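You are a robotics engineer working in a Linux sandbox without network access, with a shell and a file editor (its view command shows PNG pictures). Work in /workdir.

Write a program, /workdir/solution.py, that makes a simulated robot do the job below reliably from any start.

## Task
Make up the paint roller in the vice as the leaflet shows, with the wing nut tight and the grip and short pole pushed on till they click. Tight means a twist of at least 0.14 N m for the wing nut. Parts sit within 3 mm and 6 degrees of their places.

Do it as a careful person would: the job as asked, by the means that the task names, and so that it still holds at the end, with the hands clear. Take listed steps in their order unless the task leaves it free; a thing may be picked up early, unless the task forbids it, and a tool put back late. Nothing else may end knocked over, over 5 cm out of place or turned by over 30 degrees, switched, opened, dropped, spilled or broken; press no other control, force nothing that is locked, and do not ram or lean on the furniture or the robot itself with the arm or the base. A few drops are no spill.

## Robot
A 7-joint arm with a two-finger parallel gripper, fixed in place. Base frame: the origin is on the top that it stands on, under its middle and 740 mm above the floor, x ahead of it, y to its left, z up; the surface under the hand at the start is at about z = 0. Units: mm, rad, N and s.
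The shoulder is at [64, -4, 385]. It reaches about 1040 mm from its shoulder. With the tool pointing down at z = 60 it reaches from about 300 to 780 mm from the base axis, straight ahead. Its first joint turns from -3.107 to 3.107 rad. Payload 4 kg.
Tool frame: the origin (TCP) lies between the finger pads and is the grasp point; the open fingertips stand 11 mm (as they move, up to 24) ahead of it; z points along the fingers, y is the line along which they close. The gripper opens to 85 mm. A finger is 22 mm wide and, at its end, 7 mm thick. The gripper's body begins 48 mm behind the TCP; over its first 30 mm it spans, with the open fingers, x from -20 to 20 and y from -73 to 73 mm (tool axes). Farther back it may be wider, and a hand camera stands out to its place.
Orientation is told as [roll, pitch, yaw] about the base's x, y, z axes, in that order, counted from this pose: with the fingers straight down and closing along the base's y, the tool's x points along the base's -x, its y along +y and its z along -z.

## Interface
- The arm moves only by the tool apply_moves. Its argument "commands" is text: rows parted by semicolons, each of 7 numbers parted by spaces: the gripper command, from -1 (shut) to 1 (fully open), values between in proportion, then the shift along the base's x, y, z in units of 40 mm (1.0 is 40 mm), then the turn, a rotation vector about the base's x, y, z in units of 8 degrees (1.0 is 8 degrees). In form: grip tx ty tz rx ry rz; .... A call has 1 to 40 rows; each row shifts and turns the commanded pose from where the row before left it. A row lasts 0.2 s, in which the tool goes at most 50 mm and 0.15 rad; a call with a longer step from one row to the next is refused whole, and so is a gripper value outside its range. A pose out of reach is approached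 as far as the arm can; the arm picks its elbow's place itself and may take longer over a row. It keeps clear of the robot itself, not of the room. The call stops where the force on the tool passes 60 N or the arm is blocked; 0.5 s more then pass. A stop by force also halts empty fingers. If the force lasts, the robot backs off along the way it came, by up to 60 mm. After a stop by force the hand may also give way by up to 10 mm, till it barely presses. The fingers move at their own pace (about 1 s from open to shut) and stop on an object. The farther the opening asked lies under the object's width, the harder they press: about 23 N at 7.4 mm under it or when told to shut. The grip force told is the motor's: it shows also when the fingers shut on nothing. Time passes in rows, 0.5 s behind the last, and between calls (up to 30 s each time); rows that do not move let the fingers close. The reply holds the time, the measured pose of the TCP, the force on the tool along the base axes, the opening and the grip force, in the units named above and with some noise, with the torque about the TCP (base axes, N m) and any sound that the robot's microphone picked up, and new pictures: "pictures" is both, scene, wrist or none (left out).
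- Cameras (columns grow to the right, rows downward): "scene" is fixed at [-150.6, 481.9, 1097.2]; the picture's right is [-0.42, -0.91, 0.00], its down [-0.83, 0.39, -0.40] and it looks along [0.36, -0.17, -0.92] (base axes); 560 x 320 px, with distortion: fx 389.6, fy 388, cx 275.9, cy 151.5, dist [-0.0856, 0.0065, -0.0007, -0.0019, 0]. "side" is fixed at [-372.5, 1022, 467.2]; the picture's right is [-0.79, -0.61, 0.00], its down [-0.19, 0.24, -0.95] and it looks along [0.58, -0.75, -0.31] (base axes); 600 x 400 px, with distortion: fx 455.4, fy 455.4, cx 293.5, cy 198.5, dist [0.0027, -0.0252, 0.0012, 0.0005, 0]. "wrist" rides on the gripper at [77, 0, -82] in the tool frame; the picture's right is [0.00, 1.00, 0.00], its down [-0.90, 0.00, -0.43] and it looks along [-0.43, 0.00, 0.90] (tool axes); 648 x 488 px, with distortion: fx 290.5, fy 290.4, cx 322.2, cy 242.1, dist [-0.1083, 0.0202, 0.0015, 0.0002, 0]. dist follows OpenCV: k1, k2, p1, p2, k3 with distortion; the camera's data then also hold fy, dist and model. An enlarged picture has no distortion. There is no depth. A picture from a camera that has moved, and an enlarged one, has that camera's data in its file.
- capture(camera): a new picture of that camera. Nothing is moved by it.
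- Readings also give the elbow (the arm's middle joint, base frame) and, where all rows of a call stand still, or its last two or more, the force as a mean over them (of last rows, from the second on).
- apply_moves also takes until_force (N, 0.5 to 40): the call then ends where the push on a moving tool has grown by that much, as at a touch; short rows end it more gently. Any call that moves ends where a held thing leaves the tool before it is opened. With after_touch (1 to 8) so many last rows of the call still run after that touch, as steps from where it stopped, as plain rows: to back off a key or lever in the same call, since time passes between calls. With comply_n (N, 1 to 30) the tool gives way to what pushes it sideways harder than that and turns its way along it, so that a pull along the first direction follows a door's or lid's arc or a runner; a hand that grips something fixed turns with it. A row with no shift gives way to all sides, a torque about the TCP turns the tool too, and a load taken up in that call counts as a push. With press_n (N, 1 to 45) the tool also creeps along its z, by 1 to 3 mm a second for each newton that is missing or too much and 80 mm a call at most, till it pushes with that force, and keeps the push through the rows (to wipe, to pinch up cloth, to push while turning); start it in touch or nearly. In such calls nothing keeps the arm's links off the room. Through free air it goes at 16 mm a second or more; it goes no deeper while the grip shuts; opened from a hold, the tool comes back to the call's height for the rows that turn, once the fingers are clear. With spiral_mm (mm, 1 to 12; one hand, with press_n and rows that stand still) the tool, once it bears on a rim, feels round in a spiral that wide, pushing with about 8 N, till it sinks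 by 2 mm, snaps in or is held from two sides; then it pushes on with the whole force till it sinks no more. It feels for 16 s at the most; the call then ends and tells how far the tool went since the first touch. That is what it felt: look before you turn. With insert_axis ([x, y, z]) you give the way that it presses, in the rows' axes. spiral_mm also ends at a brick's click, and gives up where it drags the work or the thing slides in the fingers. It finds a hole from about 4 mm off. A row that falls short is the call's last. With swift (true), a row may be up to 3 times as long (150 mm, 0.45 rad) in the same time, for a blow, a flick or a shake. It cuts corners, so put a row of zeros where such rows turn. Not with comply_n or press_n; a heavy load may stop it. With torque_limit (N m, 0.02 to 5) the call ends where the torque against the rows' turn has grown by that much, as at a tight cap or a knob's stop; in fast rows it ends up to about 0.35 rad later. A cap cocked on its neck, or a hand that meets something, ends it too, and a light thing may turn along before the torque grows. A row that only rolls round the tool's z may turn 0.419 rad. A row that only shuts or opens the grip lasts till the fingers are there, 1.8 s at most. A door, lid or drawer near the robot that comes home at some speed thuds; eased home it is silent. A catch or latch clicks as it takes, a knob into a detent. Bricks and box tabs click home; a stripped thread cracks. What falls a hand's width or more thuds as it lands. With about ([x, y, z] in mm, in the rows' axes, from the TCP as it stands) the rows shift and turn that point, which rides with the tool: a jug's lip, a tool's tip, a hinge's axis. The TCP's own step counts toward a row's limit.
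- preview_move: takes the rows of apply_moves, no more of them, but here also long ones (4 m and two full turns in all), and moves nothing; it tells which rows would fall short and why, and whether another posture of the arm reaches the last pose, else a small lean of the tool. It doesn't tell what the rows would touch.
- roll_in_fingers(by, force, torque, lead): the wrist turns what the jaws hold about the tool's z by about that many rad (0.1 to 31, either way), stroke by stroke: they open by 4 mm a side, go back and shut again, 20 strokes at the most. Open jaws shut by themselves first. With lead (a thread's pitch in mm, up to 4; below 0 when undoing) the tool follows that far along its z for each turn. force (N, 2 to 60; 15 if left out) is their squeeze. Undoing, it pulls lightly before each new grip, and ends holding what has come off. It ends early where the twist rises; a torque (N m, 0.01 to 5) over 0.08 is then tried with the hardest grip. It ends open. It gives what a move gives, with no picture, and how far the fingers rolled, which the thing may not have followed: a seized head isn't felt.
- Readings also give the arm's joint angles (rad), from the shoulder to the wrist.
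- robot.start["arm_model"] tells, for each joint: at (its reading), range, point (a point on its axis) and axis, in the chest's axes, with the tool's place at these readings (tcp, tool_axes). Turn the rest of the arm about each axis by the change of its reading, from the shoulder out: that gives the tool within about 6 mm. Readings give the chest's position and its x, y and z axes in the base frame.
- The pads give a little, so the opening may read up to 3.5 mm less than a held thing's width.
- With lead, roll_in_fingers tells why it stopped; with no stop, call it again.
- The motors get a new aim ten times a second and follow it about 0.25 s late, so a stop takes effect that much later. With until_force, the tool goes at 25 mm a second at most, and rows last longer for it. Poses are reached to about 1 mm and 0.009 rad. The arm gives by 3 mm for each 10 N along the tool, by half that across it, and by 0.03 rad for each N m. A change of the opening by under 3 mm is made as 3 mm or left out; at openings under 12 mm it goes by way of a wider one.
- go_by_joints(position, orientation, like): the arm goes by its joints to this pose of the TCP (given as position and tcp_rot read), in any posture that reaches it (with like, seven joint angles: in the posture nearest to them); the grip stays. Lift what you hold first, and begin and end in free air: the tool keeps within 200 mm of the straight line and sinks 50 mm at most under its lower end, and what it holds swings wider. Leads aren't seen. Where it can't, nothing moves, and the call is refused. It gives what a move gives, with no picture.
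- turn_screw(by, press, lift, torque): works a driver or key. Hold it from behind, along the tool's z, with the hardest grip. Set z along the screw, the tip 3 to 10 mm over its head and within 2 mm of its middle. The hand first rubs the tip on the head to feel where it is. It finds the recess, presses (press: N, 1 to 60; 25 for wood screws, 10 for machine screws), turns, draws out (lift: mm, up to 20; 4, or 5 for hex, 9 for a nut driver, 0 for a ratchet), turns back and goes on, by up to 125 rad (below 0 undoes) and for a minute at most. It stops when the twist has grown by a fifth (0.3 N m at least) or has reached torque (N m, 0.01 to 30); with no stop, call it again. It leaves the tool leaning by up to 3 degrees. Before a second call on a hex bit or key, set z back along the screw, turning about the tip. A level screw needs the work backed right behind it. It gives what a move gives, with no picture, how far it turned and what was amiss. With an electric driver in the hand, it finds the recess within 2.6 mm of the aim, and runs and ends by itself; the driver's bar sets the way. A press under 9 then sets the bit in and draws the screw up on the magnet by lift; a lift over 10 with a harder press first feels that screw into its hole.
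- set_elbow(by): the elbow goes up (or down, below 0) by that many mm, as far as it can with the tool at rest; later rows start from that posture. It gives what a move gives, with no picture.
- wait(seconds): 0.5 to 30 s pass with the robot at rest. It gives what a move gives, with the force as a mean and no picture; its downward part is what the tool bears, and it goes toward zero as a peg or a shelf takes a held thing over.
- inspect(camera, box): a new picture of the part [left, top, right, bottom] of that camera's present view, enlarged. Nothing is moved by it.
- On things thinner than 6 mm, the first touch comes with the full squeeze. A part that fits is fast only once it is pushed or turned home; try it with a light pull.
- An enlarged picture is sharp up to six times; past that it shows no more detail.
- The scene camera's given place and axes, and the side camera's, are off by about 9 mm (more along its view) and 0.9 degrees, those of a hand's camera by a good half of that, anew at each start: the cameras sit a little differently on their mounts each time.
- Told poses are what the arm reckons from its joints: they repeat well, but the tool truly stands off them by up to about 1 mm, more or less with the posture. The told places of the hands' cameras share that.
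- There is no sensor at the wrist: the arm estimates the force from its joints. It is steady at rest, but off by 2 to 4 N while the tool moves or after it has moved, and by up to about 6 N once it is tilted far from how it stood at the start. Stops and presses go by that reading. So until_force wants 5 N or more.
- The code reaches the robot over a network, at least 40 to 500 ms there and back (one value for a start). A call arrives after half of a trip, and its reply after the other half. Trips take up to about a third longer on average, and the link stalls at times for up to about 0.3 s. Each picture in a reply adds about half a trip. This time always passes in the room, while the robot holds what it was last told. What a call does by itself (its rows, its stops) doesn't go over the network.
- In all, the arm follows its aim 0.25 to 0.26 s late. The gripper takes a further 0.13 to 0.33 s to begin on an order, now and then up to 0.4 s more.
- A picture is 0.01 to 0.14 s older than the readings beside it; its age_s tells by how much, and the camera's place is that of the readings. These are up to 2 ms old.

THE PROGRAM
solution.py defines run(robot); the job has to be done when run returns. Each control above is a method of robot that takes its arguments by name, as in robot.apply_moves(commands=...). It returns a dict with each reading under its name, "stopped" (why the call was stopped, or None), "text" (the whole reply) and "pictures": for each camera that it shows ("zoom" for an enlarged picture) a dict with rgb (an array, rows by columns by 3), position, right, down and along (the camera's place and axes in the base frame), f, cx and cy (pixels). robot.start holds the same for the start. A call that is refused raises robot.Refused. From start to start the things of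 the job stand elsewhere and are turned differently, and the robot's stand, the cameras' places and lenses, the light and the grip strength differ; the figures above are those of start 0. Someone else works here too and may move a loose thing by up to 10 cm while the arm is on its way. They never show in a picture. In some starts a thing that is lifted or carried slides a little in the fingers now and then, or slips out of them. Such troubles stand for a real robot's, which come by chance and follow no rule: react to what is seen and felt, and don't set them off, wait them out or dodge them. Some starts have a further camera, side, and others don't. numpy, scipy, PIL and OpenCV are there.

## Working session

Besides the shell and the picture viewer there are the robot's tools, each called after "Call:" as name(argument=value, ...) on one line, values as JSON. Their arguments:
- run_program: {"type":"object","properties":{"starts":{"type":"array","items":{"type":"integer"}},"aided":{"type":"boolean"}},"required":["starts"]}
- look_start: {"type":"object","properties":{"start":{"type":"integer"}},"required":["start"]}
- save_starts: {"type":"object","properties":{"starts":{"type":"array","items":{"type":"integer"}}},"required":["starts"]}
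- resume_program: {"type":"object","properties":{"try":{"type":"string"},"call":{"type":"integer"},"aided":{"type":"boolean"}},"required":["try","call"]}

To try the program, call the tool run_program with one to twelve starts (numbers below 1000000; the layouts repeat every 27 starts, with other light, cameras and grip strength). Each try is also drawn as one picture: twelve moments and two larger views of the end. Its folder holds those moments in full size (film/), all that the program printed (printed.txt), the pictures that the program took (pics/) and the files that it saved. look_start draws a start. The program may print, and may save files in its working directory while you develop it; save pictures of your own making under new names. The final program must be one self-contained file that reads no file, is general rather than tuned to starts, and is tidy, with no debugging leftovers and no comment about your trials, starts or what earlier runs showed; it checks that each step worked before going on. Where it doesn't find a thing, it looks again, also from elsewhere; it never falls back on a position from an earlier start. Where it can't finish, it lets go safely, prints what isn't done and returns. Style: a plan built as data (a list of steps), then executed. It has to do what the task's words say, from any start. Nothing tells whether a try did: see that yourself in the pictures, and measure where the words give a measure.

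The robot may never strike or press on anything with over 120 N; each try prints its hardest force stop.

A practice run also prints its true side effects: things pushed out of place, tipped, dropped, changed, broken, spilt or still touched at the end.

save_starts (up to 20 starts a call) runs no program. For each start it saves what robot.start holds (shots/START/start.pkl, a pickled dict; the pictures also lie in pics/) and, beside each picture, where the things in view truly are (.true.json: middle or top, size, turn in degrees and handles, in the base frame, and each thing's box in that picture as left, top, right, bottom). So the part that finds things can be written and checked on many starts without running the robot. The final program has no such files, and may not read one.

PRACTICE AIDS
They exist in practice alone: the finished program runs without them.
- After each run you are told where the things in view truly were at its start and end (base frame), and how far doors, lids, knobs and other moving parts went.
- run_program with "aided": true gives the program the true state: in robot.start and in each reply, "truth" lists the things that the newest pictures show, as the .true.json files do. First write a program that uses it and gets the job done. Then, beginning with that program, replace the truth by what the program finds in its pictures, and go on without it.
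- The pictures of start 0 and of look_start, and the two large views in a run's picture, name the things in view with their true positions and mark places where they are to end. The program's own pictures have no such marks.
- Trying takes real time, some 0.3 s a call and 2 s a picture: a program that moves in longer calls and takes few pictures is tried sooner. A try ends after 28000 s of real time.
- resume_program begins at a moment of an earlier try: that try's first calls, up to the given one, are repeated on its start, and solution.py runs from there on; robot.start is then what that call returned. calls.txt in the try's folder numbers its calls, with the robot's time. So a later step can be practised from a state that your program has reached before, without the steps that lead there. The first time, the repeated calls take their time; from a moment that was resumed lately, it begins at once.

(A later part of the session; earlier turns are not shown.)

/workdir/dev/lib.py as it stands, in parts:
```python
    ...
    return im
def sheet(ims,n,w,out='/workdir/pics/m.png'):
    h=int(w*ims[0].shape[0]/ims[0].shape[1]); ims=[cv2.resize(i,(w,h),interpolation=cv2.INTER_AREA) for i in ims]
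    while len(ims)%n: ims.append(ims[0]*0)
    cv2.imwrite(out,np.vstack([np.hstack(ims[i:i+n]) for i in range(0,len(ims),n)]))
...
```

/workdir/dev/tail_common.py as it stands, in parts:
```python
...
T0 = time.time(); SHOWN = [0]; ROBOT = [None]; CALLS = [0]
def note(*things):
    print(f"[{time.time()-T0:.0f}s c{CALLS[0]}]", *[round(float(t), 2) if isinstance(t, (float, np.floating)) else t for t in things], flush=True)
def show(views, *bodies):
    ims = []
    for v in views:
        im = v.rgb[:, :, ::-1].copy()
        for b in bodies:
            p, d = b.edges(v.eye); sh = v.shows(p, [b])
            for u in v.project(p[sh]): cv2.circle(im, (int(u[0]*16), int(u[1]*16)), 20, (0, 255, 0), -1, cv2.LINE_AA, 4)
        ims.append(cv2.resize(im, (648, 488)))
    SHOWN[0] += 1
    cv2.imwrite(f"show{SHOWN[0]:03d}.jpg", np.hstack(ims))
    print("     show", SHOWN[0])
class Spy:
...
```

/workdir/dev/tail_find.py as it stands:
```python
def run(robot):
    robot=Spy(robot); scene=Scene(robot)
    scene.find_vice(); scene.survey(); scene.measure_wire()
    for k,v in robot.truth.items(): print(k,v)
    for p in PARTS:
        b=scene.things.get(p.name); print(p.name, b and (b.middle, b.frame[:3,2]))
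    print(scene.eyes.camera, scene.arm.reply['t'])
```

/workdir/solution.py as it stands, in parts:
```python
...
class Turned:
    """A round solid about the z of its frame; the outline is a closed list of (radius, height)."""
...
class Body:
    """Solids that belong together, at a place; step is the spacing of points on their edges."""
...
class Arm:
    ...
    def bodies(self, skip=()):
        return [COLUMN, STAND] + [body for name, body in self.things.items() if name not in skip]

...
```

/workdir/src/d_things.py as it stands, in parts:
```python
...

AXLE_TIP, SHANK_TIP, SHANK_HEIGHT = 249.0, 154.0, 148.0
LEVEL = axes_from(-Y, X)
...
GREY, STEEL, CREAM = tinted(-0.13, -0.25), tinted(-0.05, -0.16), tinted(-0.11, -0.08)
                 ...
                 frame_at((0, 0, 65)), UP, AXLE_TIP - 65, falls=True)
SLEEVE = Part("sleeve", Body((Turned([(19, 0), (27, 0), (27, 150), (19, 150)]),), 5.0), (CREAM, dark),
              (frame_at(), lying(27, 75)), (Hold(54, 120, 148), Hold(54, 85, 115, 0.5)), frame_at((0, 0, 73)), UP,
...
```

Call:
run_program(starts=[0,9,4,12], aided=true)

```text
start 0: the program crashed; ended at 110 s after 42 calls; force stops 0; side effects: none; picture: runs/019_start0/film.png
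truly, at the start (base frame, mm): spacer bush middle [139.0, 374.0, 5.0], turned 126.0 degrees; roller hub middle [117.0, 487.0, 14.0], turned 20.0 degrees; fleece sleeve middle [263.0, 502.0, 75.0], turned 23.0 degrees; roller hub middle [146.0, 638.0, 14.0], turned 127.0 degrees; wing nut middle [358.0, 379.0, 7.0], turned -168.0 degrees; roller grip middle [151.0, 258.0, 30.0], turned -177.0 degrees; short click pole middle [356.0, 105.0, 30.0], turned -180.0 degrees; leaflet middle [503.0, 301.0, 133.0], turned -89.0 degrees
truly, at the end (base frame, mm): spacer bush middle [139.0, 374.0, 5.0], turned 126.0 degrees; roller hub middle [117.0, 487.0, 14.0], turned 20.0 degrees; fleece sleeve middle [263.0, 502.0, 75.0], turned 23.0 degrees; roller hub middle [146.0, 638.0, 14.0], turned 127.0 degrees; wing nut middle [358.0, 379.0, 7.0], turned -168.0 degrees; roller grip middle [151.0, 258.0, 30.0], turned -177.0 degrees; short click pole middle [356.0, 105.0, 30.0], turned -180.0 degrees; right window middle [712.0, 903.0, 537.0], turned to 0.0 degrees (shut 0.0, open 40.0)
truly, parts that move: right window turns from 0 (shut) to 40 (open) degrees: 0 at the start, 0 to 0 on the way, 0 at the end
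[6s c4] vice [253.18 405.59  15.  ] [257.34 445.98  -9.34] 0.5
[52s c40] bench [260.   450.73  -0.42] 0.52 [ 3.17  3.61 -8.58 -0.01  0.    0.  ]
[54s c40] leaflet [ 146.92 -151.17   -0.  ] 0.61
Traceback (most recent call last):
  File "solution.py", line 1182, in run
    scene.find_vice(); scene.survey(); scene.measure_wire()
                       ~~~~~~~~~~~~^^
  File "solution.py", line 1075, in survey
    self.take_stock(views)
    ~~~~~~~~~~~~~~~^^^^^^^
  File "solution.py", line 1084, in take_stock
    self.find(part, top)
    ~~~~~~~~~^^^^^^^^^^^
  File "solution.py", line 1106, in find
    best = best_of([best, self.examine(part, rivals)])
                          ~~~~~~~~~~~~^^^^^^^^^^^^^^
  File "solution.py", line 1121, in examine
    self.eyes.face(middle, 330, 0.3, side + aside, wanted=points[::1 + len(points) // 30])
    ~~~~~~~~~~~~~~^^^^^^^^^^^^^^^^^^^^^^^^^^^^^^^^^^^^^^^^^^^^^^^^^^^^^^^^^^^^^^^^^^^^^^^^
  File "solution.py", line 979, in face
    arm.travel(found[0], found[1][0])
    ~~~~~~~~~~^^^^^^^^^^^^^^^^^^^^^^^
  File "solution.py", line 682, in travel
    self.call("go_by_joints", position=self.aim[:3, 3].tolist(), orientation=angles.tolist(), like=q.tolist())
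    ~~~~~~~~~^^^^^^^^^^^^^^^^^^^^^^^^^^^^^^^^^^^^^^^^^^^^^^^^^^^^^^^^^^^^^^^^^^^^^^^^^^^^^^^^^^^^^^^^^^^^^^^^^
  File "solution.py", line 687, in call
    self.reply = getattr(self.robot, control)(**arguments)
                 ~~~~~~~~~~~~~~~~~~~~~~~~~~~~^^^^^^^^^^^^^
  File "solution.py", line 1176, in call
    for t in r.get('truth') or []: s.truth[t['name'] + (str(int(t['tilt'] > 90)) if 'hub' in t['name'] else '')] = (t['centre'], t['yaw'], t['tilt'])
                                                                                                                                 ~^^^^^^^
KeyError: 'yaw'

start 9: the program crashed; ended at 272 s after 120 calls; force stops 0; side effects: none; picture: runs/019_start9/film.png
truly, at the start (base frame, mm): spacer bush middle [440.0, 277.0, 5.0], turned 83.0 degrees; roller hub middle [314.0, 296.0, 14.0], turned -137.0 degrees; fleece sleeve middle [406.0, 98.0, 75.0], turned 160.0 degrees; roller hub middle [249.0, 378.0, 14.0], turned 122.0 degrees; wing nut middle [278.0, 501.0, 7.0], turned 83.0 degrees; roller grip middle [201.0, 8.0, 30.0], turned -177.0 degrees; short click pole middle [406.0, -145.0, 30.0], turned -180.0 degrees; leaflet middle [559.0, 21.0, 133.0], turned -88.0 degrees
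truly, at the end (base frame, mm): spacer bush middle [440.0, 277.0, 5.0], turned 83.0 degrees; roller hub middle [314.0, 296.0, 14.0], turned -137.0 degrees; fleece sleeve middle [406.0, 98.0, 75.0], turned 160.0 degrees; roller hub middle [249.0, 378.0, 14.0], turned 122.0 degrees; wing nut middle [278.0, 501.0, 7.0], turned 83.0 degrees; roller grip middle [201.0, 8.0, 30.0], turned -177.0 degrees; short click pole middle [406.0, -145.0, 30.0], turned -180.0 degrees; right window middle [762.0, 653.0, 537.0], turned to 0.0 degrees (shut 0.0, open 40.0)
truly, parts that move: right window turns from 0 (shut) to 40 (open) degrees: 0 at the start, 0 to 0 on the way, 0 at the end
0] examine sleeve [  -5.58 -185.83   75.01] [ 0.01 -0.    1.  ] 0.06 [0.06]
     show 3
[110s c79] examine sleeve [530.48 617.85  75.37] [-0. -0.  1.] 0.04 [0.04]
     show 4
[117s c89] examine sleeve [-116.65 -236.11   27.12] [ 0.49  0.87 -0.  ] 0.11 [0.11, 0.09, 0.08, 0.07, 0.06, 0.06]
     show 5
[123s c98] examine sleeve [-105.49  312.64   75.18] [ 0. -0.  1.] 0.1 [0.09, 0.09, 0.08, 0.08, 0.08, 0.08]
     show 6
[150s c108] examine pole [ 406.28 -144.5    28.82] [ 0. -1. -0.] 0.56 [0.56, 0.32, 0.25, 0.2, 0.2, 0.18]
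     show 7
[168s c117] examine grip [201.64   8.03  30.02] [ 0.03 -1.   -0.  ] 0.41 [0.4, 0.37, 0.35, 0.34, 0.31, 0.31]
     show 8
Traceback (most recent call last):
  File "solution.py", line 1182, in run
    scene.find_vice(); scene.survey(); scene.measure_wire()
                       ~~~~~~~~~~~~^^
  File "solution.py", line 1075, in survey
    self.take_stock(views)
    ~~~~~~~~~~~~~~~^^^^^^^
  File "solution.py", line 1084, in take_stock
    self.find(part, top)
    ~~~~~~~~~^^^^^^^^^^^
  File "solution.py", line 1106, in find
    best = best_of([best, self.examine(part, rivals)])
                          ~~~~~~~~~~~~^^^^^^^^^^^^^^
  File "solution.py", line 1121, in examine
    self.eyes.face(middle, 330, 0.3, side + aside, wanted=points[::1 + len(points) // 30])
    ~~~~~~~~~~~~~~^^^^^^^^^^^^^^^^^^^^^^^^^^^^^^^^^^^^^^^^^^^^^^^^^^^^^^^^^^^^^^^^^^^^^^^^
  File "solution.py", line 979, in face
    arm.travel(found[0], found[1][0])
    ~~~~~~~~~~^^^^^^^^^^^^^^^^^^^^^^^
  File "solution.py", line 682, in travel
    self.call("go_by_joints", position=self.aim[:3, 3].tolist(), orientation=angles.tolist(), like=q.tolist())
    ~~~~~~~~~^^^^^^^^^^^^^^^^^^^^^^^^^^^^^^^^^^^^^^^^^^^^^^^^^^^^^^^^^^^^^^^^^^^^^^^^^^^^^^^^^^^^^^^^^^^^^^^^^
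  File "solution.py", line 687, in call
    self.reply = getattr(self.robot, control)(**arguments)
                 ~~~~~~~~~~~~~~~~~~~~~~~~~~~~^^^^^^^^^^^^^
  File "solution.py", line 1176, in call
    for t in r.get('truth') or []: s.truth[t['name'] + (str(int(t['tilt'] > 90)) if 'hub' in t['name'] else '')] = (t['centre'], t['yaw'], t['tilt'])
                                                                                                                                 ~^^^^^^^
KeyError: 'yaw'

start 4: the program crashed; ended at 171 s after 83 calls; force stops 0; side effects: none; picture: runs/019_start4/film.png
truly, at the start (base frame, mm): spacer bush middle [417.0, 269.0, 5.0], turned -98.0 degrees; roller hub middle [181.0, -19.0, 14.0], turned -46.0 degrees; fleece sleeve middle [362.0, 166.0, 75.0], turned -68.0 degrees; roller hub middle [189.0, 148.0, 14.0], turned 98.0 degrees; wing nut middle [511.0, 63.0, 7.0], turned -93.0 degrees; roller grip middle [419.0, -136.0, 30.0], turned -132.0 degrees; short click pole middle [672.0, -98.0, 30.0], turned -135.0 degrees
truly, at the end (base frame, mm): spacer bush middle [417.0, 269.0, 5.0], turned -98.0 degrees; roller hub middle [181.0, -19.0, 14.0], turned -46.0 degrees; fleece sleeve middle [362.0, 166.0, 75.0], turned -68.0 degrees; roller hub middle [189.0, 148.0, 14.0], turned 98.0 degrees; wing nut middle [511.0, 63.0, 7.0], turned -93.0 degrees; roller grip middle [419.0, -136.0, 30.0], turned -132.0 degrees; short click pole middle [672.0, -98.0, 30.0], turned -135.0 degrees; right window middle [360.0, 718.0, 537.0], turned to 0.0 degrees (shut 0.0, open 40.0)
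truly, parts that move: right window turns from 0 (shut) to 40 (open) degrees: 0 at the start, 0 to 0 on the way, 0 at the end
[7s c5] vice [392.94  49.93  15.  ] [367.66  80.76  -0.61] 0.46
[71s c57] bench [360.92  78.08  -0.24] 0.58 [ 3.92 -1.51 -4.91  0.01 -0.   -0.  ]
[72s c57] leaflet [ 151.57 -203.96    0.  ] 0.62
[103s c65] examine sleeve [363.25 166.85  73.12] [0. 0. 1.] 0.38 [0.38]
     show 1
[107s c71] examine sleeve [ 432.46 -441.06   74.62] [ 0. -0.  1.] 0.1 [0.1]
     show 2
[110s c75] examine sleeve [632.44 -49.17  74.84] [0. 0. 1.] 0.19 [0.18]
     show 3
[114s c80] examine sleeve [ 374.46 -533.88   27.14] [ 0.49 -0.87 -0.  ] 0.16 [0.15, 0.14, 0.13, 0.13, 0.13, 0.12]
     show 4
Traceback (most recent call last):
  File "solution.py", line 1182, in run
    scene.find_vice(); scene.survey(); scene.measure_wire()
                       ~~~~~~~~~~~~^^
  File "solution.py", line 1075, in survey
    self.take_stock(views)
    ~~~~~~~~~~~~~~~^^^^^^^
  File "solution.py", line 1084, in take_stock
    self.find(part, top)
    ~~~~~~~~~^^^^^^^^^^^
  File "solution.py", line 1106, in find
    best = best_of([best, self.examine(part, rivals)])
                          ~~~~~~~~~~~~^^^^^^^^^^^^^^
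  File "solution.py", line 1121, in examine
    self.eyes.face(middle, 330, 0.3, side + aside, wanted=points[::1 + len(points) // 30])
    ~~~~~~~~~~~~~~^^^^^^^^^^^^^^^^^^^^^^^^^^^^^^^^^^^^^^^^^^^^^^^^^^^^^^^^^^^^^^^^^^^^^^^^
  File "solution.py", line 979, in face
    arm.travel(found[0], found[1][0])
    ~~~~~~~~~~^^^^^^^^^^^^^^^^^^^^^^^
  File "solution.py", line 682, in travel
    self.call("go_by_joints", position=self.aim[:3, 3].tolist(), orientation=angles.tolist(), like=q.tolist())
    ~~~~~~~~~^^^^^^^^^^^^^^^^^^^^^^^^^^^^^^^^^^^^^^^^^^^^^^^^^^^^^^^^^^^^^^^^^^^^^^^^^^^^^^^^^^^^^^^^^^^^^^^^^
  File "solution.py", line 687, in call
    self.reply = getattr(self.robot, control)(**arguments)
                 ~~~~~~~~~~~~~~~~~~~~~~~~~~~~^^^^^^^^^^^^^
  File "solution.py", line 1176, in call
    for t in r.get('truth') or []: s.truth[t['name'] + (str(int(t['tilt'] > 90)) if 'hub' in t['name'] else '')] = (t['centre'], t['yaw'], t['tilt'])
                                                                                                                                 ~^^^^^^^
KeyError: 'yaw'

start 12: the program ran to its end; ended at 383 s after 146 calls; force stops 0; side effects: none; picture: runs/019_start12/film.png
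truly, at the start (base frame, mm): 
truly, at the end (base frame, mm): 
[7s c5] vice [258.35 357.28  15.  ] [261.51 397.84   0.13] 0.52
[45s c41] bench [261.1  400.72  -0.52] 0.56 [ 1.39  0.58 -3.85 -0.    0.    0.  ]
[46s c41] leaflet [ 151.55 -240.61   -0.  ] 0.62
[86s c51] examine sleeve [293.46 498.96  74.27] [ 0. -0.  1.] 0.38 [0.37]
     show 1
[111s c54] examine sleeve [-100.52  257.42   75.17] [0. 0. 1.] 0.14 [0.13]
     show 2
[123s c64] examine sleeve [156.1  217.57  26.79] [ 0.16 -0.99  0.  ] 0.22 [0.21, 0.21, 0.2, 0.2, 0.19, 0.19]
     show 3
[126s c69] examine sleeve [487.69 822.4   75.32] [0. 0. 1.] 0.08 [0.08]
     show 4
[131s c76] examine sleeve [-163.05  491.49   26.3 ] [ 0. -1.  0.] 0.19 [0.19, 0.14, 0.12, 0.11, 0.11, 0.1]
     show 5
[156s c85] examine pole [357.01  54.41  29.23] [ 0. -1.  0.] 0.65 [0.65, 0.35, 0.34, 0.29, 0.27, 0.26]
     show 6
[170s c93] examine grip [151.6  207.47  29.11] [ 0.01 -1.   -0.02] 0.52 [0.48, 0.41, 0.41, 0.4, 0.39, 0.39]
     show 7
[181s c101] examine lower hub [203.77 566.95  12.65] [ 0.01  0.   -1.  ] 0.78 [0.78, 0.29, 0.29, 0.28, 0.28, 0.26]
     show 8
[192s c109] examine upper hub [150.76 484.07  12.48] [-0. -0.  1.] 0.72 [0.72, 0.27, 0.27, 0.27, 0.26, 0.26]
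     show 9
[203s c117] examine spacer [171.73 414.32   3.84] [-0.   -0.01  1.  ] 0.76 [0.76, 0.28, 0.27, 0.23, 0.22, 0.21]
     show 10
[219s c125] examine wing nut [345.93 437.59   5.88] [ 0.02 -1.   -0.01] 0.59 [0.59, 0.58, 0.37, 0.3, 0.28, 0.27]
     show 11
[238s c146] wire [260.92 400.74  -0.68] [260.82 400.21 248.32] [260.88 246.43 146.99] 0.47
     show 12
sleeve (array([293.46, 498.96,  74.27]), array([ 0., -0.,  1.]))
pole (array([357.01,  54.41,  29.23]), array([ 0., -1.,  0.]))
grip (array([151.6 , 207.47,  29.11]), array([ 0.01, -1.  , -0.02]))
lower hub (array([150.76, 484.07,  12.48]), array([-0., -0.,  1.]))
upper hub (array([203.77, 566.95,  12.65]), array([ 0.01,  0.  , -1.  ]))
spacer (array([171.73, 414.32,   3.84]), array([-0.  , -0.01,  1.  ]))
wing nut (array([345.93, 437.59,   5.88]), array([ 0.02, -1.  , -0.01]))
[[  0.    -0.9   -0.43  76.84]
 [  1.     0.     0.    -0.  ]
 [  0.    -0.43   0.9  -81.26]
 [  0.     0.     0.     1.  ]] 382.7
```

```bash
cd /workdir && sed -i "s/(t\['centre'\], t\['yaw'\], t\['tilt'\])/(t.get('centre'), t.get('yaw'), t.get('tilt'))/; s/int(t\['tilt'\] > 90)/int(t.get('tilt', 0) > 90)/" dev/tail_common.py && cat > dev/shw.py <<'E'
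import sys,cv2,numpy as np
run=sys.argv[1]; w=int(sys.argv[2]); ims=[]
for k in sys.argv[3:]:
    i=cv2.imread(f'/workdir/runs/{run}/show{int(k):03d}.jpg') if k[0]!='p' else cv2.resize(cv2.imread(__import__('glob').glob(f'/workdir/runs/{run}/pics/{int(k[1:]):03d}_*.png')[0]),(648,488))
    for j in range(0,i.shape[1],648):
        t=cv2.resize(i[:,j:j+648],(w,w*3//4),interpolation=cv2.INTER_AREA); cv2.putText(t,k,(4,20),0,0.7,(255,255,0),2); ims.append(t)
n=min(len(ims),1950//w)
while len(ims)%n: ims.append(ims[0]*0)
cv2.imwrite('/workdir/pics/m.png',np.vstack([np.hstack(ims[i:i+n]) for i in range(0,len(ims),n)]))
E
python3 dev/shw.py 019_start12 480 1 6 7 8 11 12; ls runs/019_start12/pics | grep png | tr '\n' ' '
```

```text
000_scene.png 000_side.png 000_wrist.png 004_wrist.png 005_zoom.png 011_wrist.png 014_wrist.png 018_wrist.png 023_wrist.png 028_wrist.png 031_wrist.png 035_wrist.png 038_wrist.png 046_wrist.png 050_wrist.png 059_zoom.png 063_zoom.png 067_zoom.png 073_zoom.png 080_zoom.png 086_zoom.png 091_zoom.png 094_zoom.png 100_zoom.png 105_zoom.png 110_zoom.png 115_zoom.png 119_zoom.png 124_zoom.png 129_zoom.png 134_zoom.png 139_zoom.png 143_zoom.png 148_zoom.png 152_zoom.png 156_zoom.png 160_zoom.png 164_zoom.png 170_zoom.png 175_zoom.png 
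```

View /workdir/pics/m.png

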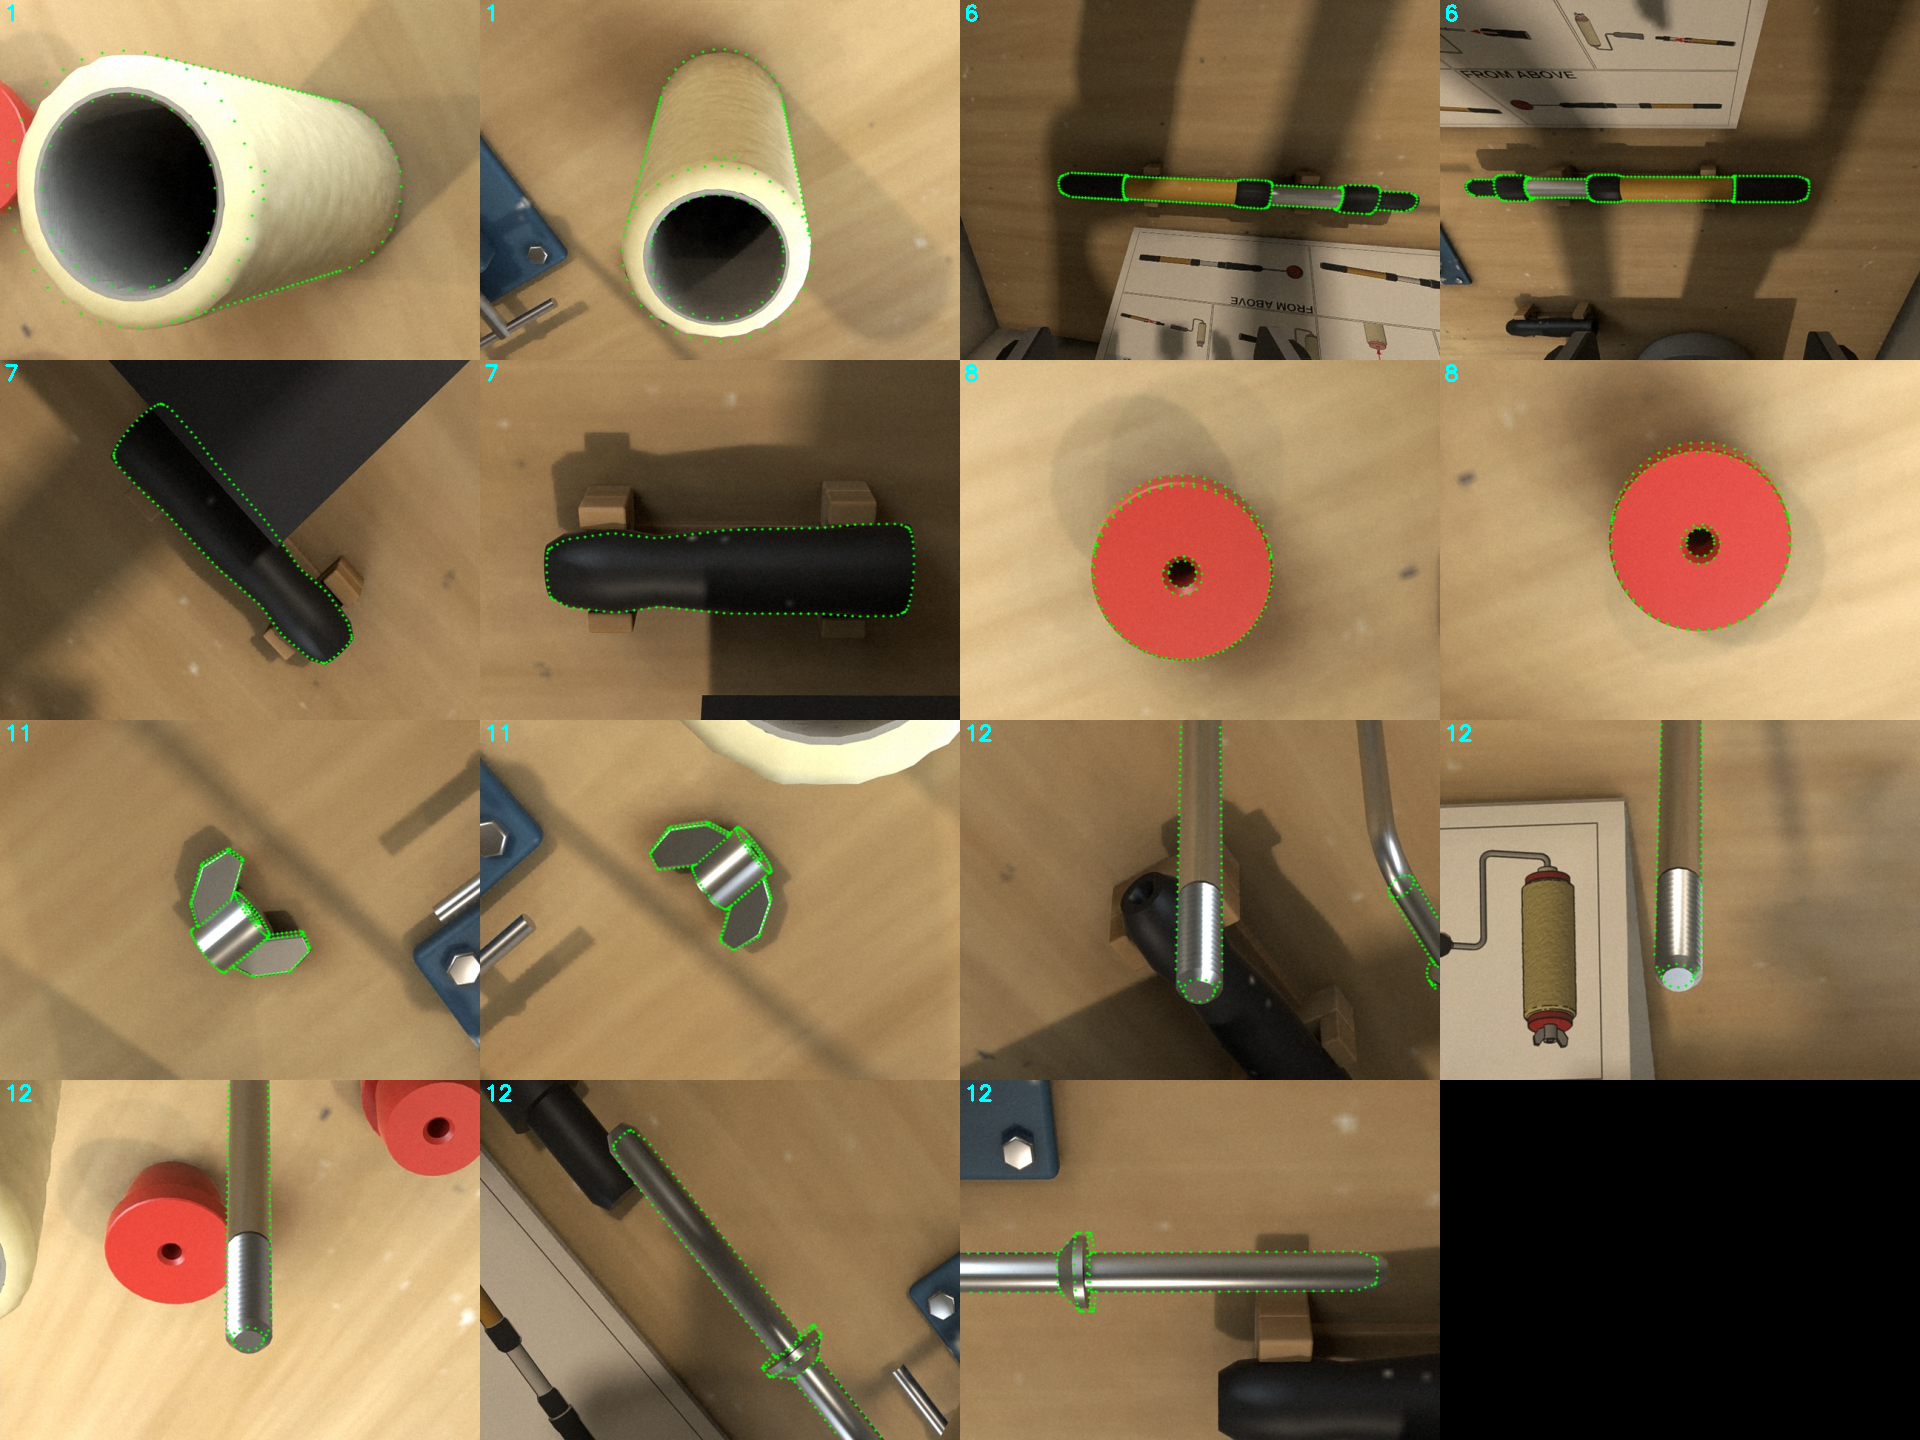

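```bash
cd /workdir && python3 - <<'E'
p='src/d_things.py'; s=open(p).read()
s=s.replace("Body((Turned([(19, 0), (27, 0), (27, 150), (19, 150)]),), 5.0), (CREAM, dark),","Body((Turned([(19, 0), (20.6, 0), (20.6, 150), (19, 150)]),\n                              Turned([(20.6, 0.5), (24.5, 0.5), (27, 4), (27, 146), (24.5, 149.5), (20.6, 149.5)])), 4.0),\n              (CREAM, dark),")
s=s.replace("249.0, 154.0, 148.0","249.5, 155.3, 148.0")
open(p,'w').write(s)
p='dev/tail_common.py'; s=open(p).read()
s=s.replace('''    print("     show", SHOWN[0])''','''    pickle.dump(dict(views=[dict(rgb=v.rgb, frame=v.frame, lens=v.lens, dist=v.dist, hand=v.hand) for v in views], frame=bodies[0].frame, name=LAST[0]), open(f"show{SHOWN[0]:03d}.pkl", "wb"))
    print("     show", SHOWN[0])''').replace("def note(*things):\n","LAST = [None]\ndef note(*things):\n    LAST[0] = [t for t in things if isinstance(t, (str, float))]\n")
open(p,'w').write(s)
E
cat src/*.py dev/tail_common.py dev/tail_find.py > solution.py
```

```text
(no output)
```

Call:
run_program(starts=[0,9,4,7], aided=true)

```text
start 0: the program ran to its end; ended at 382 s after 133 calls; force stops 0; side effects: none; picture: runs/020_start0/film.png
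truly, at the start (base frame, mm): spacer bush middle [139.0, 374.0, 5.0], turned 126.0 degrees; roller hub middle [117.0, 487.0, 14.0], turned 20.0 degrees; fleece sleeve middle [263.0, 502.0, 75.0], turned 23.0 degrees; roller hub middle [146.0, 638.0, 14.0], turned 127.0 degrees; wing nut middle [358.0, 379.0, 7.0], turned -168.0 degrees; roller grip middle [151.0, 258.0, 30.0], turned -177.0 degrees; short click pole middle [356.0, 105.0, 30.0], turned -180.0 degrees; leaflet middle [503.0, 301.0, 133.0], turned -89.0 degrees
truly, at the end (base frame, mm): spacer bush middle [139.0, 374.0, 5.0], turned 126.0 degrees; roller hub middle [117.0, 487.0, 14.0], turned 20.0 degrees; fleece sleeve middle [263.0, 502.0, 75.0], turned 23.0 degrees; roller hub middle [146.0, 638.0, 14.0], turned 127.0 degrees; wing nut middle [358.0, 379.0, 7.0], turned -168.0 degrees; roller grip middle [151.0, 258.0, 30.0], turned -177.0 degrees; short click pole middle [356.0, 105.0, 30.0], turned -180.0 degrees; leaflet middle [503.0, 301.0, 133.0], turned -89.0 degrees
truly, parts that move: right window turns from 0 (shut) to 40 (open) degrees: 0 at the start, 0 to 0 on the way, 0 at the end
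.18  3.62 -8.63 -0.01  0.    0.  ]
[52s c40] leaflet [ 146.95 -151.19    0.  ] 0.6
[99s c49] examine sleeve [262.87 502.31  75.09] [ 0. -0.  1.] 0.43 [0.43]
     show 1
[109s c53] examine sleeve [479.56 876.29  75.13] [0.01 0.01 1.  ] 0.06 [0.04]
     show 2
[114s c59] examine sleeve [496.87  40.5   74.74] [-0. -0.  1.] 0.11 [0.11]
     show 3
[118s c64] examine sleeve [-102.93  267.54   74.92] [ 0. -0.  1.] 0.05 [0.05]
     show 4
[121s c68] examine sleeve [-116.79  619.89   75.11] [ 0. -0.  1.] 0.03 [0.03]
     show 5
[147s c77] examine pole [355.56 104.72  29.36] [ 0. -1. -0.] 0.6 [0.6, 0.3, 0.29, 0.19, 0.19, 0.19]
     show 6
[168s c85] examine grip [150.55 257.46  30.43] [ 0.   -1.   -0.01] 0.6 [0.59, 0.32, 0.29, 0.27, 0.26, 0.24]
     show 7
[179s c92] examine lower hub [145.98 638.29  12.4 ] [-0.  0. -1.] 0.71 [0.71, 0.2, 0.19, 0.18, 0.17, 0.17]
     show 8
[189s c99] examine upper hub [116.85 486.55  12.9 ] [-0. -0.  1.] 0.72 [0.72, 0.25, 0.21, 0.2, 0.19, 0.18]
     show 9
[207s c107] examine spacer [139.64 374.11   4.17] [-0.   -0.01  1.  ] 0.71 [0.7, 0.24, 0.23, 0.2, 0.2, 0.18]
     show 10
[230s c115] examine wing nut [358.57 375.15   6.79] [-0.19  0.98 -0.01] 0.61 [0.61, 0.6, 0.27, 0.27, 0.24, 0.22]
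     show 11
[254s c133] wire [260.22 450.61  -0.53] [260.16 450.75 248.97] [259.82 295.4  147.56] 0.49
     show 12
spacer bush ([139.0, 374.0, 5.0], 126.0, 0)
roller hub0 ([117.0, 487.0, 14.0], 20.0, 0)
fleece sleeve ([263.0, 502.0, 75.0], 23.0, 0)
roller hub1 ([146.0, 638.0, 14.0], 127.0, 180)
wing nut ([358.0, 379.0, 7.0], -168.0, 90)
roller grip ([151.0, 258.0, 30.0], -177.0, 90)
short click pole ([356.0, 105.0, 30.0], -180.0, 90)
leaflet ([503.0, 301.0, 133.0], -89.0, 0)
candle bulb ([348.0, 767.0, 32.0], 90.0, 0)
candle tube ([155.0, 810.0, 21.0], 90.0, 0)
right window ([712.0, 903.0, 537.0], None, None)
glass dish ([240.0, 895.0, 7.0], 90.0, 0)
sleeve (array([262.87, 502.31,  75.09]), array([ 0., -0.,  1.]))
pole (array([355.56, 104.72,  29.36]), array([ 0., -1., -0.]))
grip (array([150.55, 257.46,  30.43]), array([ 0.  , -1.  , -0.01]))
lower hub (array([116.85, 486.55,  12.9 ]), array([-0., -0.,  1.]))
upper hub (array([145.98, 638.29,  12.4 ]), array([-0.,  0., -1.]))
spacer (array([139.64, 374.11,   4.17]), array([-0.  , -0.01,  1.  ]))
wing nut (array([358.57, 375.15,   6.79]), array([-0.19,  0.98, -0.01]))
[[ -0.    -0.9   -0.43  76.94]
 [  1.    -0.    -0.     0.07]
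 [  0.    -0.43   0.9  -81.22]
 [  0.     0.     0.     1.  ]] 381.6

start 9: the program ran to its end; ended at 539 s after 204 calls; force stops 0; side effects: none; picture: runs/020_start9/film.png
truly, at the start (base frame, mm): spacer bush middle [440.0, 277.0, 5.0], turned 83.0 degrees; roller hub middle [314.0, 296.0, 14.0], turned -137.0 degrees; fleece sleeve middle [406.0, 98.0, 75.0], turned 160.0 degrees; roller hub middle [249.0, 378.0, 14.0], turned 122.0 degrees; wing nut middle [278.0, 501.0, 7.0], turned 83.0 degrees; roller grip middle [201.0, 8.0, 30.0], turned -177.0 degrees; short click pole middle [406.0, -145.0, 30.0], turned -180.0 degrees; leaflet middle [559.0, 21.0, 133.0], turned -88.0 degrees
truly, at the end (base frame, mm): spacer bush middle [440.0, 277.0, 5.0], turned 83.0 degrees; roller hub middle [314.0, 296.0, 14.0], turned -137.0 degrees; fleece sleeve middle [406.0, 98.0, 75.0], turned 160.0 degrees; roller hub middle [249.0, 378.0, 14.0], turned 122.0 degrees; wing nut middle [278.0, 501.0, 7.0], turned 83.0 degrees; roller grip middle [201.0, 8.0, 30.0], turned -177.0 degrees; short click pole middle [406.0, -145.0, 30.0], turned -180.0 degrees; leaflet middle [559.0, 21.0, 133.0], turned -88.0 degrees
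truly, parts that move: right window turns from 0 (shut) to 40 (open) degrees: 0 at the start, 0 to 0 on the way, 0 at the end
 show 7
[172s c105] examine grip [200.77   8.05  30.55] [ 0. -1.  0.] 0.57 [0.56, 0.38, 0.38, 0.34, 0.33, 0.32]
     show 8
[186s c114] examine lower hub [249.01 378.32  13.4 ] [-0.  0. -1.] 0.78 [0.78, 0.23, 0.22, 0.21, 0.2, 0.2]
     show 9
[200s c122] examine upper hub [314.19 296.65  12.93] [-0. -0.  1.] 0.66 [0.67, 0.24, 0.24, 0.21, 0.21, 0.2]
     show 10
[219s c130] examine spacer [439.51 277.78   4.09] [-0.   -0.01  1.  ] 0.61 [0.61, 0.23, 0.23, 0.2, 0.2, 0.18]
     show 11
[240s c136] examine wing nut [ 409.92 -340.78    7.49] [-0.02 -0.01  1.  ] 0.11 [0.11, 0.11, 0.11, 0.11, 0.11, 0.1]
     show 12
[254s c146] examine wing nut [205.05 565.81   7.32] [-0.03 -0.    1.  ] 0.21 [0.21, 0.21, 0.13, 0.13, 0.13, 0.1]
     show 13
[269s c154] examine wing nut [275.25 501.58   6.43] [ 0.99 -0.12  0.03] 0.5 [0.48, 0.48, 0.31, 0.2, 0.19, 0.19]
     show 14
[283s c166] examine wing nut [193.27 -56.23   6.59] [ 0.   -0.01  1.  ] 0.23 [0.23, 0.22, 0.21, 0.21, 0.17, 0.17]
     show 15
[294s c175] examine wing nut [198.92 692.97   7.45] [0.01 0.01 1.  ] 0.14 [0.14, 0.14, 0.14, 0.14, 0.13, 0.1]
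     show 16
[306s c183] examine wing nut [199.07 626.43   6.69] [ 0.99 -0.13 -0.01] 0.18 [0.17, 0.13, 0.12, 0.12, 0.12, 0.12]
     show 17
[331s c204] wire [310.45 200.63  -0.08] [310.3  200.37 249.42] [310.28  45.18 147.75] 0.37
     show 18
spacer bush ([440.0, 277.0, 5.0], 83.0, 0)
roller hub0 ([314.0, 296.0, 14.0], -137.0, 0)
fleece sleeve ([406.0, 98.0, 75.0], 160.0, 0)
roller hub1 ([249.0, 378.0, 14.0], 122.0, 180)
wing nut ([278.0, 501.0, 7.0], 83.0, 90)
roller grip ([201.0, 8.0, 30.0], -177.0, 90)
short click pole ([406.0, -145.0, 30.0], -180.0, 90)
leaflet ([559.0, 21.0, 133.0], -88.0, 0)
candle bulb ([398.0, 517.0, 32.0], 90.0, 0)
candle tube ([205.0, 560.0, 21.0], 90.0, 0)
glass dish ([380.0, 645.0, 7.0], 90.0, 0)
right window ([762.0, 653.0, 537.0], None, None)
sleeve (array([406.52,  99.01,  75.27]), array([-0.  , -0.01,  1.  ]))
pole (array([ 406.  , -144.28,   28.69]), array([ 0., -1.,  0.]))
grip (array([200.77,   8.05,  30.55]), array([ 0., -1.,  0.]))
lower hub (array([314.19, 296.65,  12.93]), array([-0., -0.,  1.]))
upper hub (array([249.01, 378.32,  13.4 ]), array([-0.,  0., -1.]))
spacer (array([439.51, 277.78,   4.09]), array([-0.  , -0.01,  1.  ]))
wing nut (array([275.25, 501.58,   6.43]), array([ 0.99, -0.12,  0.03]))
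[[  0.    -0.9   -0.43  76.84]
 [  1.     0.     0.     0.12]
 [ -0.    -0.43   0.9  -81.33]
 [  0.     0.     0.     1.  ]] 538.7

start 4: the program ran to its end; ended at 407 s after 164 calls; force stops 0; side effects: none; picture: runs/020_start4/film.png
truly, at the start (base frame, mm): spacer bush middle [417.0, 269.0, 5.0], turned -98.0 degrees; roller hub middle [181.0, -19.0, 14.0], turned -46.0 degrees; fleece sleeve middle [362.0, 166.0, 75.0], turned -68.0 degrees; roller hub middle [189.0, 148.0, 14.0], turned 98.0 degrees; wing nut middle [511.0, 63.0, 7.0], turned -93.0 degrees; roller grip middle [419.0, -136.0, 30.0], turned -132.0 degrees; short click pole middle [672.0, -98.0, 30.0], turned -135.0 degrees
truly, at the end (base frame, mm): spacer bush middle [417.0, 269.0, 5.0], turned -98.0 degrees; roller hub middle [181.0, -19.0, 14.0], turned -46.0 degrees; fleece sleeve middle [362.0, 166.0, 75.0], turned -68.0 degrees; roller hub middle [189.0, 148.0, 14.0], turned 98.0 degrees; wing nut middle [511.0, 63.0, 7.0], turned -93.0 degrees; roller grip middle [419.0, -136.0, 30.0], turned -132.0 degrees; short click pole middle [672.0, -98.0, 30.0], turned -135.0 degrees; leaflet middle [680.0, 109.0, 133.0], turned -46.0 degrees
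truly, parts that move: right window turns from 0 (shut) to 40 (open) degrees: 0 at the start, 0 to 0 on the way, 0 at the end
leeve [224.71 529.97  75.57] [-0. -0.  1.] 0.07 [0.07]
     show 2
[115s c78] examine sleeve [ 432.72 -433.08   75.48] [-0. -0.  1.] 0.1 [0.1]
     show 3
[117s c81] examine sleeve [ 301.08 -457.11   26.89] [-0.84  0.54 -0.  ] 0.12 [0.12, 0.12, 0.11, 0.11, 0.11, 0.1]
     show 4
[120s c86] examine sleeve [634.88 -40.06  75.44] [-0.  0.  1.] 0.2 [0.19]
     show 5
[124s c91] examine sleeve [ 378.8  -537.44   27.63] [ 0.5  -0.86  0.01] 0.14 [0.14, 0.14, 0.13, 0.13, 0.13, 0.12]
     show 6
[151s c100] examine pole [673.8  -99.19  29.6 ] [ 0.71 -0.71 -0.  ] 0.66 [0.66, 0.36, 0.25, 0.25, 0.24, 0.24]
     show 7
[170s c108] examine grip [ 420.48 -136.28   29.47] [ 0.71 -0.71 -0.02] 0.57 [0.55, 0.38, 0.37, 0.35, 0.35, 0.35]
     show 8
[184s c117] examine lower hub [189.87 148.2   12.79] [ 0. -0. -1.] 0.79 [0.78, 0.3, 0.28, 0.28, 0.27, 0.27]
     show 9
[200s c127] examine upper hub [181.68 -19.29  13.44] [-0. -0.  1.] 0.75 [0.75, 0.31, 0.22, 0.22, 0.2, 0.19]
     show 10
[220s c136] examine spacer [417.28 269.16   3.25] [ 0.02 -0.    1.  ] 0.68 [0.67, 0.28, 0.28, 0.27, 0.26, 0.22]
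     show 11
[247s c144] examine wing nut [515.61  62.87   6.15] [-1.    0.06  0.  ] 0.61 [0.6, 0.6, 0.6, 0.33, 0.31, 0.3]
     show 12
[268s c164] wire [361.32  78.07  -0.6 ] [361.15  78.12 248.9 ] [470.96 -31.78 147.5 ] 0.51
     show 13
spacer bush ([417.0, 269.0, 5.0], -98.0, 0)
roller hub0 ([181.0, -19.0, 14.0], -46.0, 0)
fleece sleeve ([362.0, 166.0, 75.0], -68.0, 0)
roller hub1 ([189.0, 148.0, 14.0], 98.0, 180)
wing nut ([511.0, 63.0, 7.0], -93.0, 90)
roller grip ([419.0, -136.0, 30.0], -132.0, 90)
short click pole ([672.0, -98.0, 30.0], -135.0, 90)
leaflet ([680.0, 109.0, 133.0], -46.0, 0)
candle bulb ([199.0, 364.0, 32.0], 135.0, 0)
candle tube ([32.0, 258.0, 21.0], 135.0, 0)
glass dish ([95.0, 442.0, 7.0], 135.0, 0)
right window ([360.0, 718.0, 537.0], None, None)
sleeve (array([363.04, 166.79,  75.46]), array([ 0.01, -0.01,  1.  ]))
pole (array([673.8 , -99.19,  29.6 ]), array([ 0.71, -0.71, -0.  ]))
grip (array([ 420.48, -136.28,   29.47]), array([ 0.71, -0.71, -0.02]))
lower hub (array([181.68, -19.29,  13.44]), array([-0., -0.,  1.]))
upper hub (array([189.87, 148.2 ,  12.79]), array([ 0., -0., -1.]))
spacer (array([417.28, 269.16,   3.25]), array([ 0.02, -0.  ,  1.  ]))
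wing nut (array([515.61,  62.87,   6.15]), array([-1.  ,  0.06,  0.  ]))
[[ -0.    -0.9   -0.43  76.79]
 [  1.    -0.    -0.    -0.05]
 [ -0.    -0.43   0.9  -81.25]
 [  0.     0.     0.     1.  ]] 407.2

start 7: the program ran to its end; ended at 392 s after 144 calls; force stops 0; side effects: none; picture: runs/020_start7/film.png
truly, at the start (base frame, mm): spacer bush middle [185.0, 374.0, 5.0], turned 160.0 degrees; roller hub middle [505.0, 634.0, 14.0], turned 91.0 degrees; fleece sleeve middle [406.0, 405.0, 75.0], turned 97.0 degrees; roller hub middle [404.0, 555.0, 14.0], turned 116.0 degrees; wing nut middle [304.0, 621.0, 7.0], turned 126.0 degrees; roller grip middle [201.0, 208.0, 30.0], turned -177.0 degrees; short click pole middle [406.0, 55.0, 30.0], turned 180.0 degrees; leaflet middle [564.0, 234.0, 133.0], turned -91.0 degrees
truly, at the end (base frame, mm): spacer bush middle [185.0, 374.0, 5.0], turned 160.0 degrees; roller hub middle [505.0, 634.0, 14.0], turned 91.0 degrees; fleece sleeve middle [406.0, 405.0, 75.0], turned 97.0 degrees; roller hub middle [404.0, 555.0, 14.0], turned 116.0 degrees; wing nut middle [304.0, 621.0, 7.0], turned 126.0 degrees; roller grip middle [201.0, 208.0, 30.0], turned -177.0 degrees; short click pole middle [406.0, 55.0, 30.0], turned 180.0 degrees; leaflet middle [564.0, 234.0, 133.0], turned -91.0 degrees
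.09 [0.09]
     show 2
[116s c62] examine sleeve [-101.33  309.18   27.66] [-0.  1. -0.] 0.15 [0.15, 0.15, 0.12, 0.12, 0.12, 0.11]
     show 3
[120s c67] examine sleeve [-61.77 543.1   74.92] [-0.    0.01  1.  ] 0.11 [0.1]
     show 4
[124s c71] examine sleeve [-60.02 474.13  74.97] [-0.  0.  1.] 0.11 [0.1]
     show 5
[127s c74] examine sleeve [-116.78  420.53   26.75] [ 0.19 -0.98 -0.01] 0.15 [0.15, 0.14, 0.14, 0.14, 0.14, 0.13]
     show 6
[156s c83] examine pole [405.15  44.78  30.66] [-0. -1.  0.] 0.42 [0.42, 0.31, 0.29, 0.24, 0.23, 0.22]
     show 7
[160s c86] examine pole [465.03 -91.91  13.7 ] [-0.77  0.64 -0.  ] 0.18 [0.18, 0.17, 0.16, 0.16, 0.16, 0.16]
     show 8
[175s c94] examine grip [200.68 206.02  31.44] [-0. -1.  0.] 0.62 [0.62, 0.39, 0.37, 0.37, 0.36, 0.36]
     show 9
[187s c102] examine lower hub [403.25 553.53  14.84] [ 0.  0. -1.] 0.76 [0.76, 0.31, 0.31, 0.29, 0.28, 0.27]
     show 10
[198s c109] examine upper hub [503.61 631.61  13.86] [-0.03 -0.04  1.  ] 0.48 [0.34, 0.28, 0.23, 0.22, 0.21, 0.2]
     show 11
[216s c118] examine spacer [185.57 372.67   6.65] [-0.   -0.01  1.  ] 0.67 [0.67, 0.24, 0.24, 0.24, 0.24, 0.23]
     show 12
[241s c126] examine wing nut [300.87 617.15   7.94] [ 0.81  0.59 -0.01] 0.51 [0.51, 0.51, 0.51, 0.39, 0.21, 0.21]
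     show 13
[265s c144] wire [309.51 399.16   0.84] [309.56 399.08 250.34] [309.95 243.82 148.79] 0.48
     show 14
spacer bush ([185.0, 374.0, 5.0], 160.0, 0)
roller hub0 ([505.0, 634.0, 14.0], 91.0, 0)
fleece sleeve ([406.0, 405.0, 75.0], 97.0, 0)
roller hub1 ([404.0, 555.0, 14.0], 116.0, 180)
wing nut ([304.0, 621.0, 7.0], 126.0, 90)
roller grip ([201.0, 208.0, 30.0], -177.0, 90)
short click pole ([406.0, 55.0, 30.0], 180.0, 90)
leaflet ([564.0, 234.0, 133.0], -91.0, 0)
candle bulb ([398.0, 717.0, 32.0], 90.0, 0)
candle tube ([205.0, 880.0, 21.0], 90.0, 0)
glass dish ([380.0, 845.0, 7.0], 90.0, 0)
sleeve (array([405.49, 403.36,  76.4 ]), array([0., 0., 1.]))
pole (array([405.15,  44.78,  30.66]), array([-0., -1.,  0.]))
grip (array([200.68, 206.02,  31.44]), array([-0., -1.,  0.]))
lower hub (array([503.61, 631.61,  13.86]), array([-0.03, -0.04,  1.  ]))
upper hub (array([403.25, 553.53,  14.84]), array([ 0.,  0., -1.]))
spacer (array([185.57, 372.67,   6.65]), array([-0.  , -0.01,  1.  ]))
wing nut (array([300.87, 617.15,   7.94]), array([ 0.81,  0.59, -0.01]))
[[  0.    -0.9   -0.43  76.86]
 [  1.     0.     0.    -0.06]
 [  0.    -0.43   0.9  -81.29]
 [  0.     0.     0.     1.  ]] 391.1
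```

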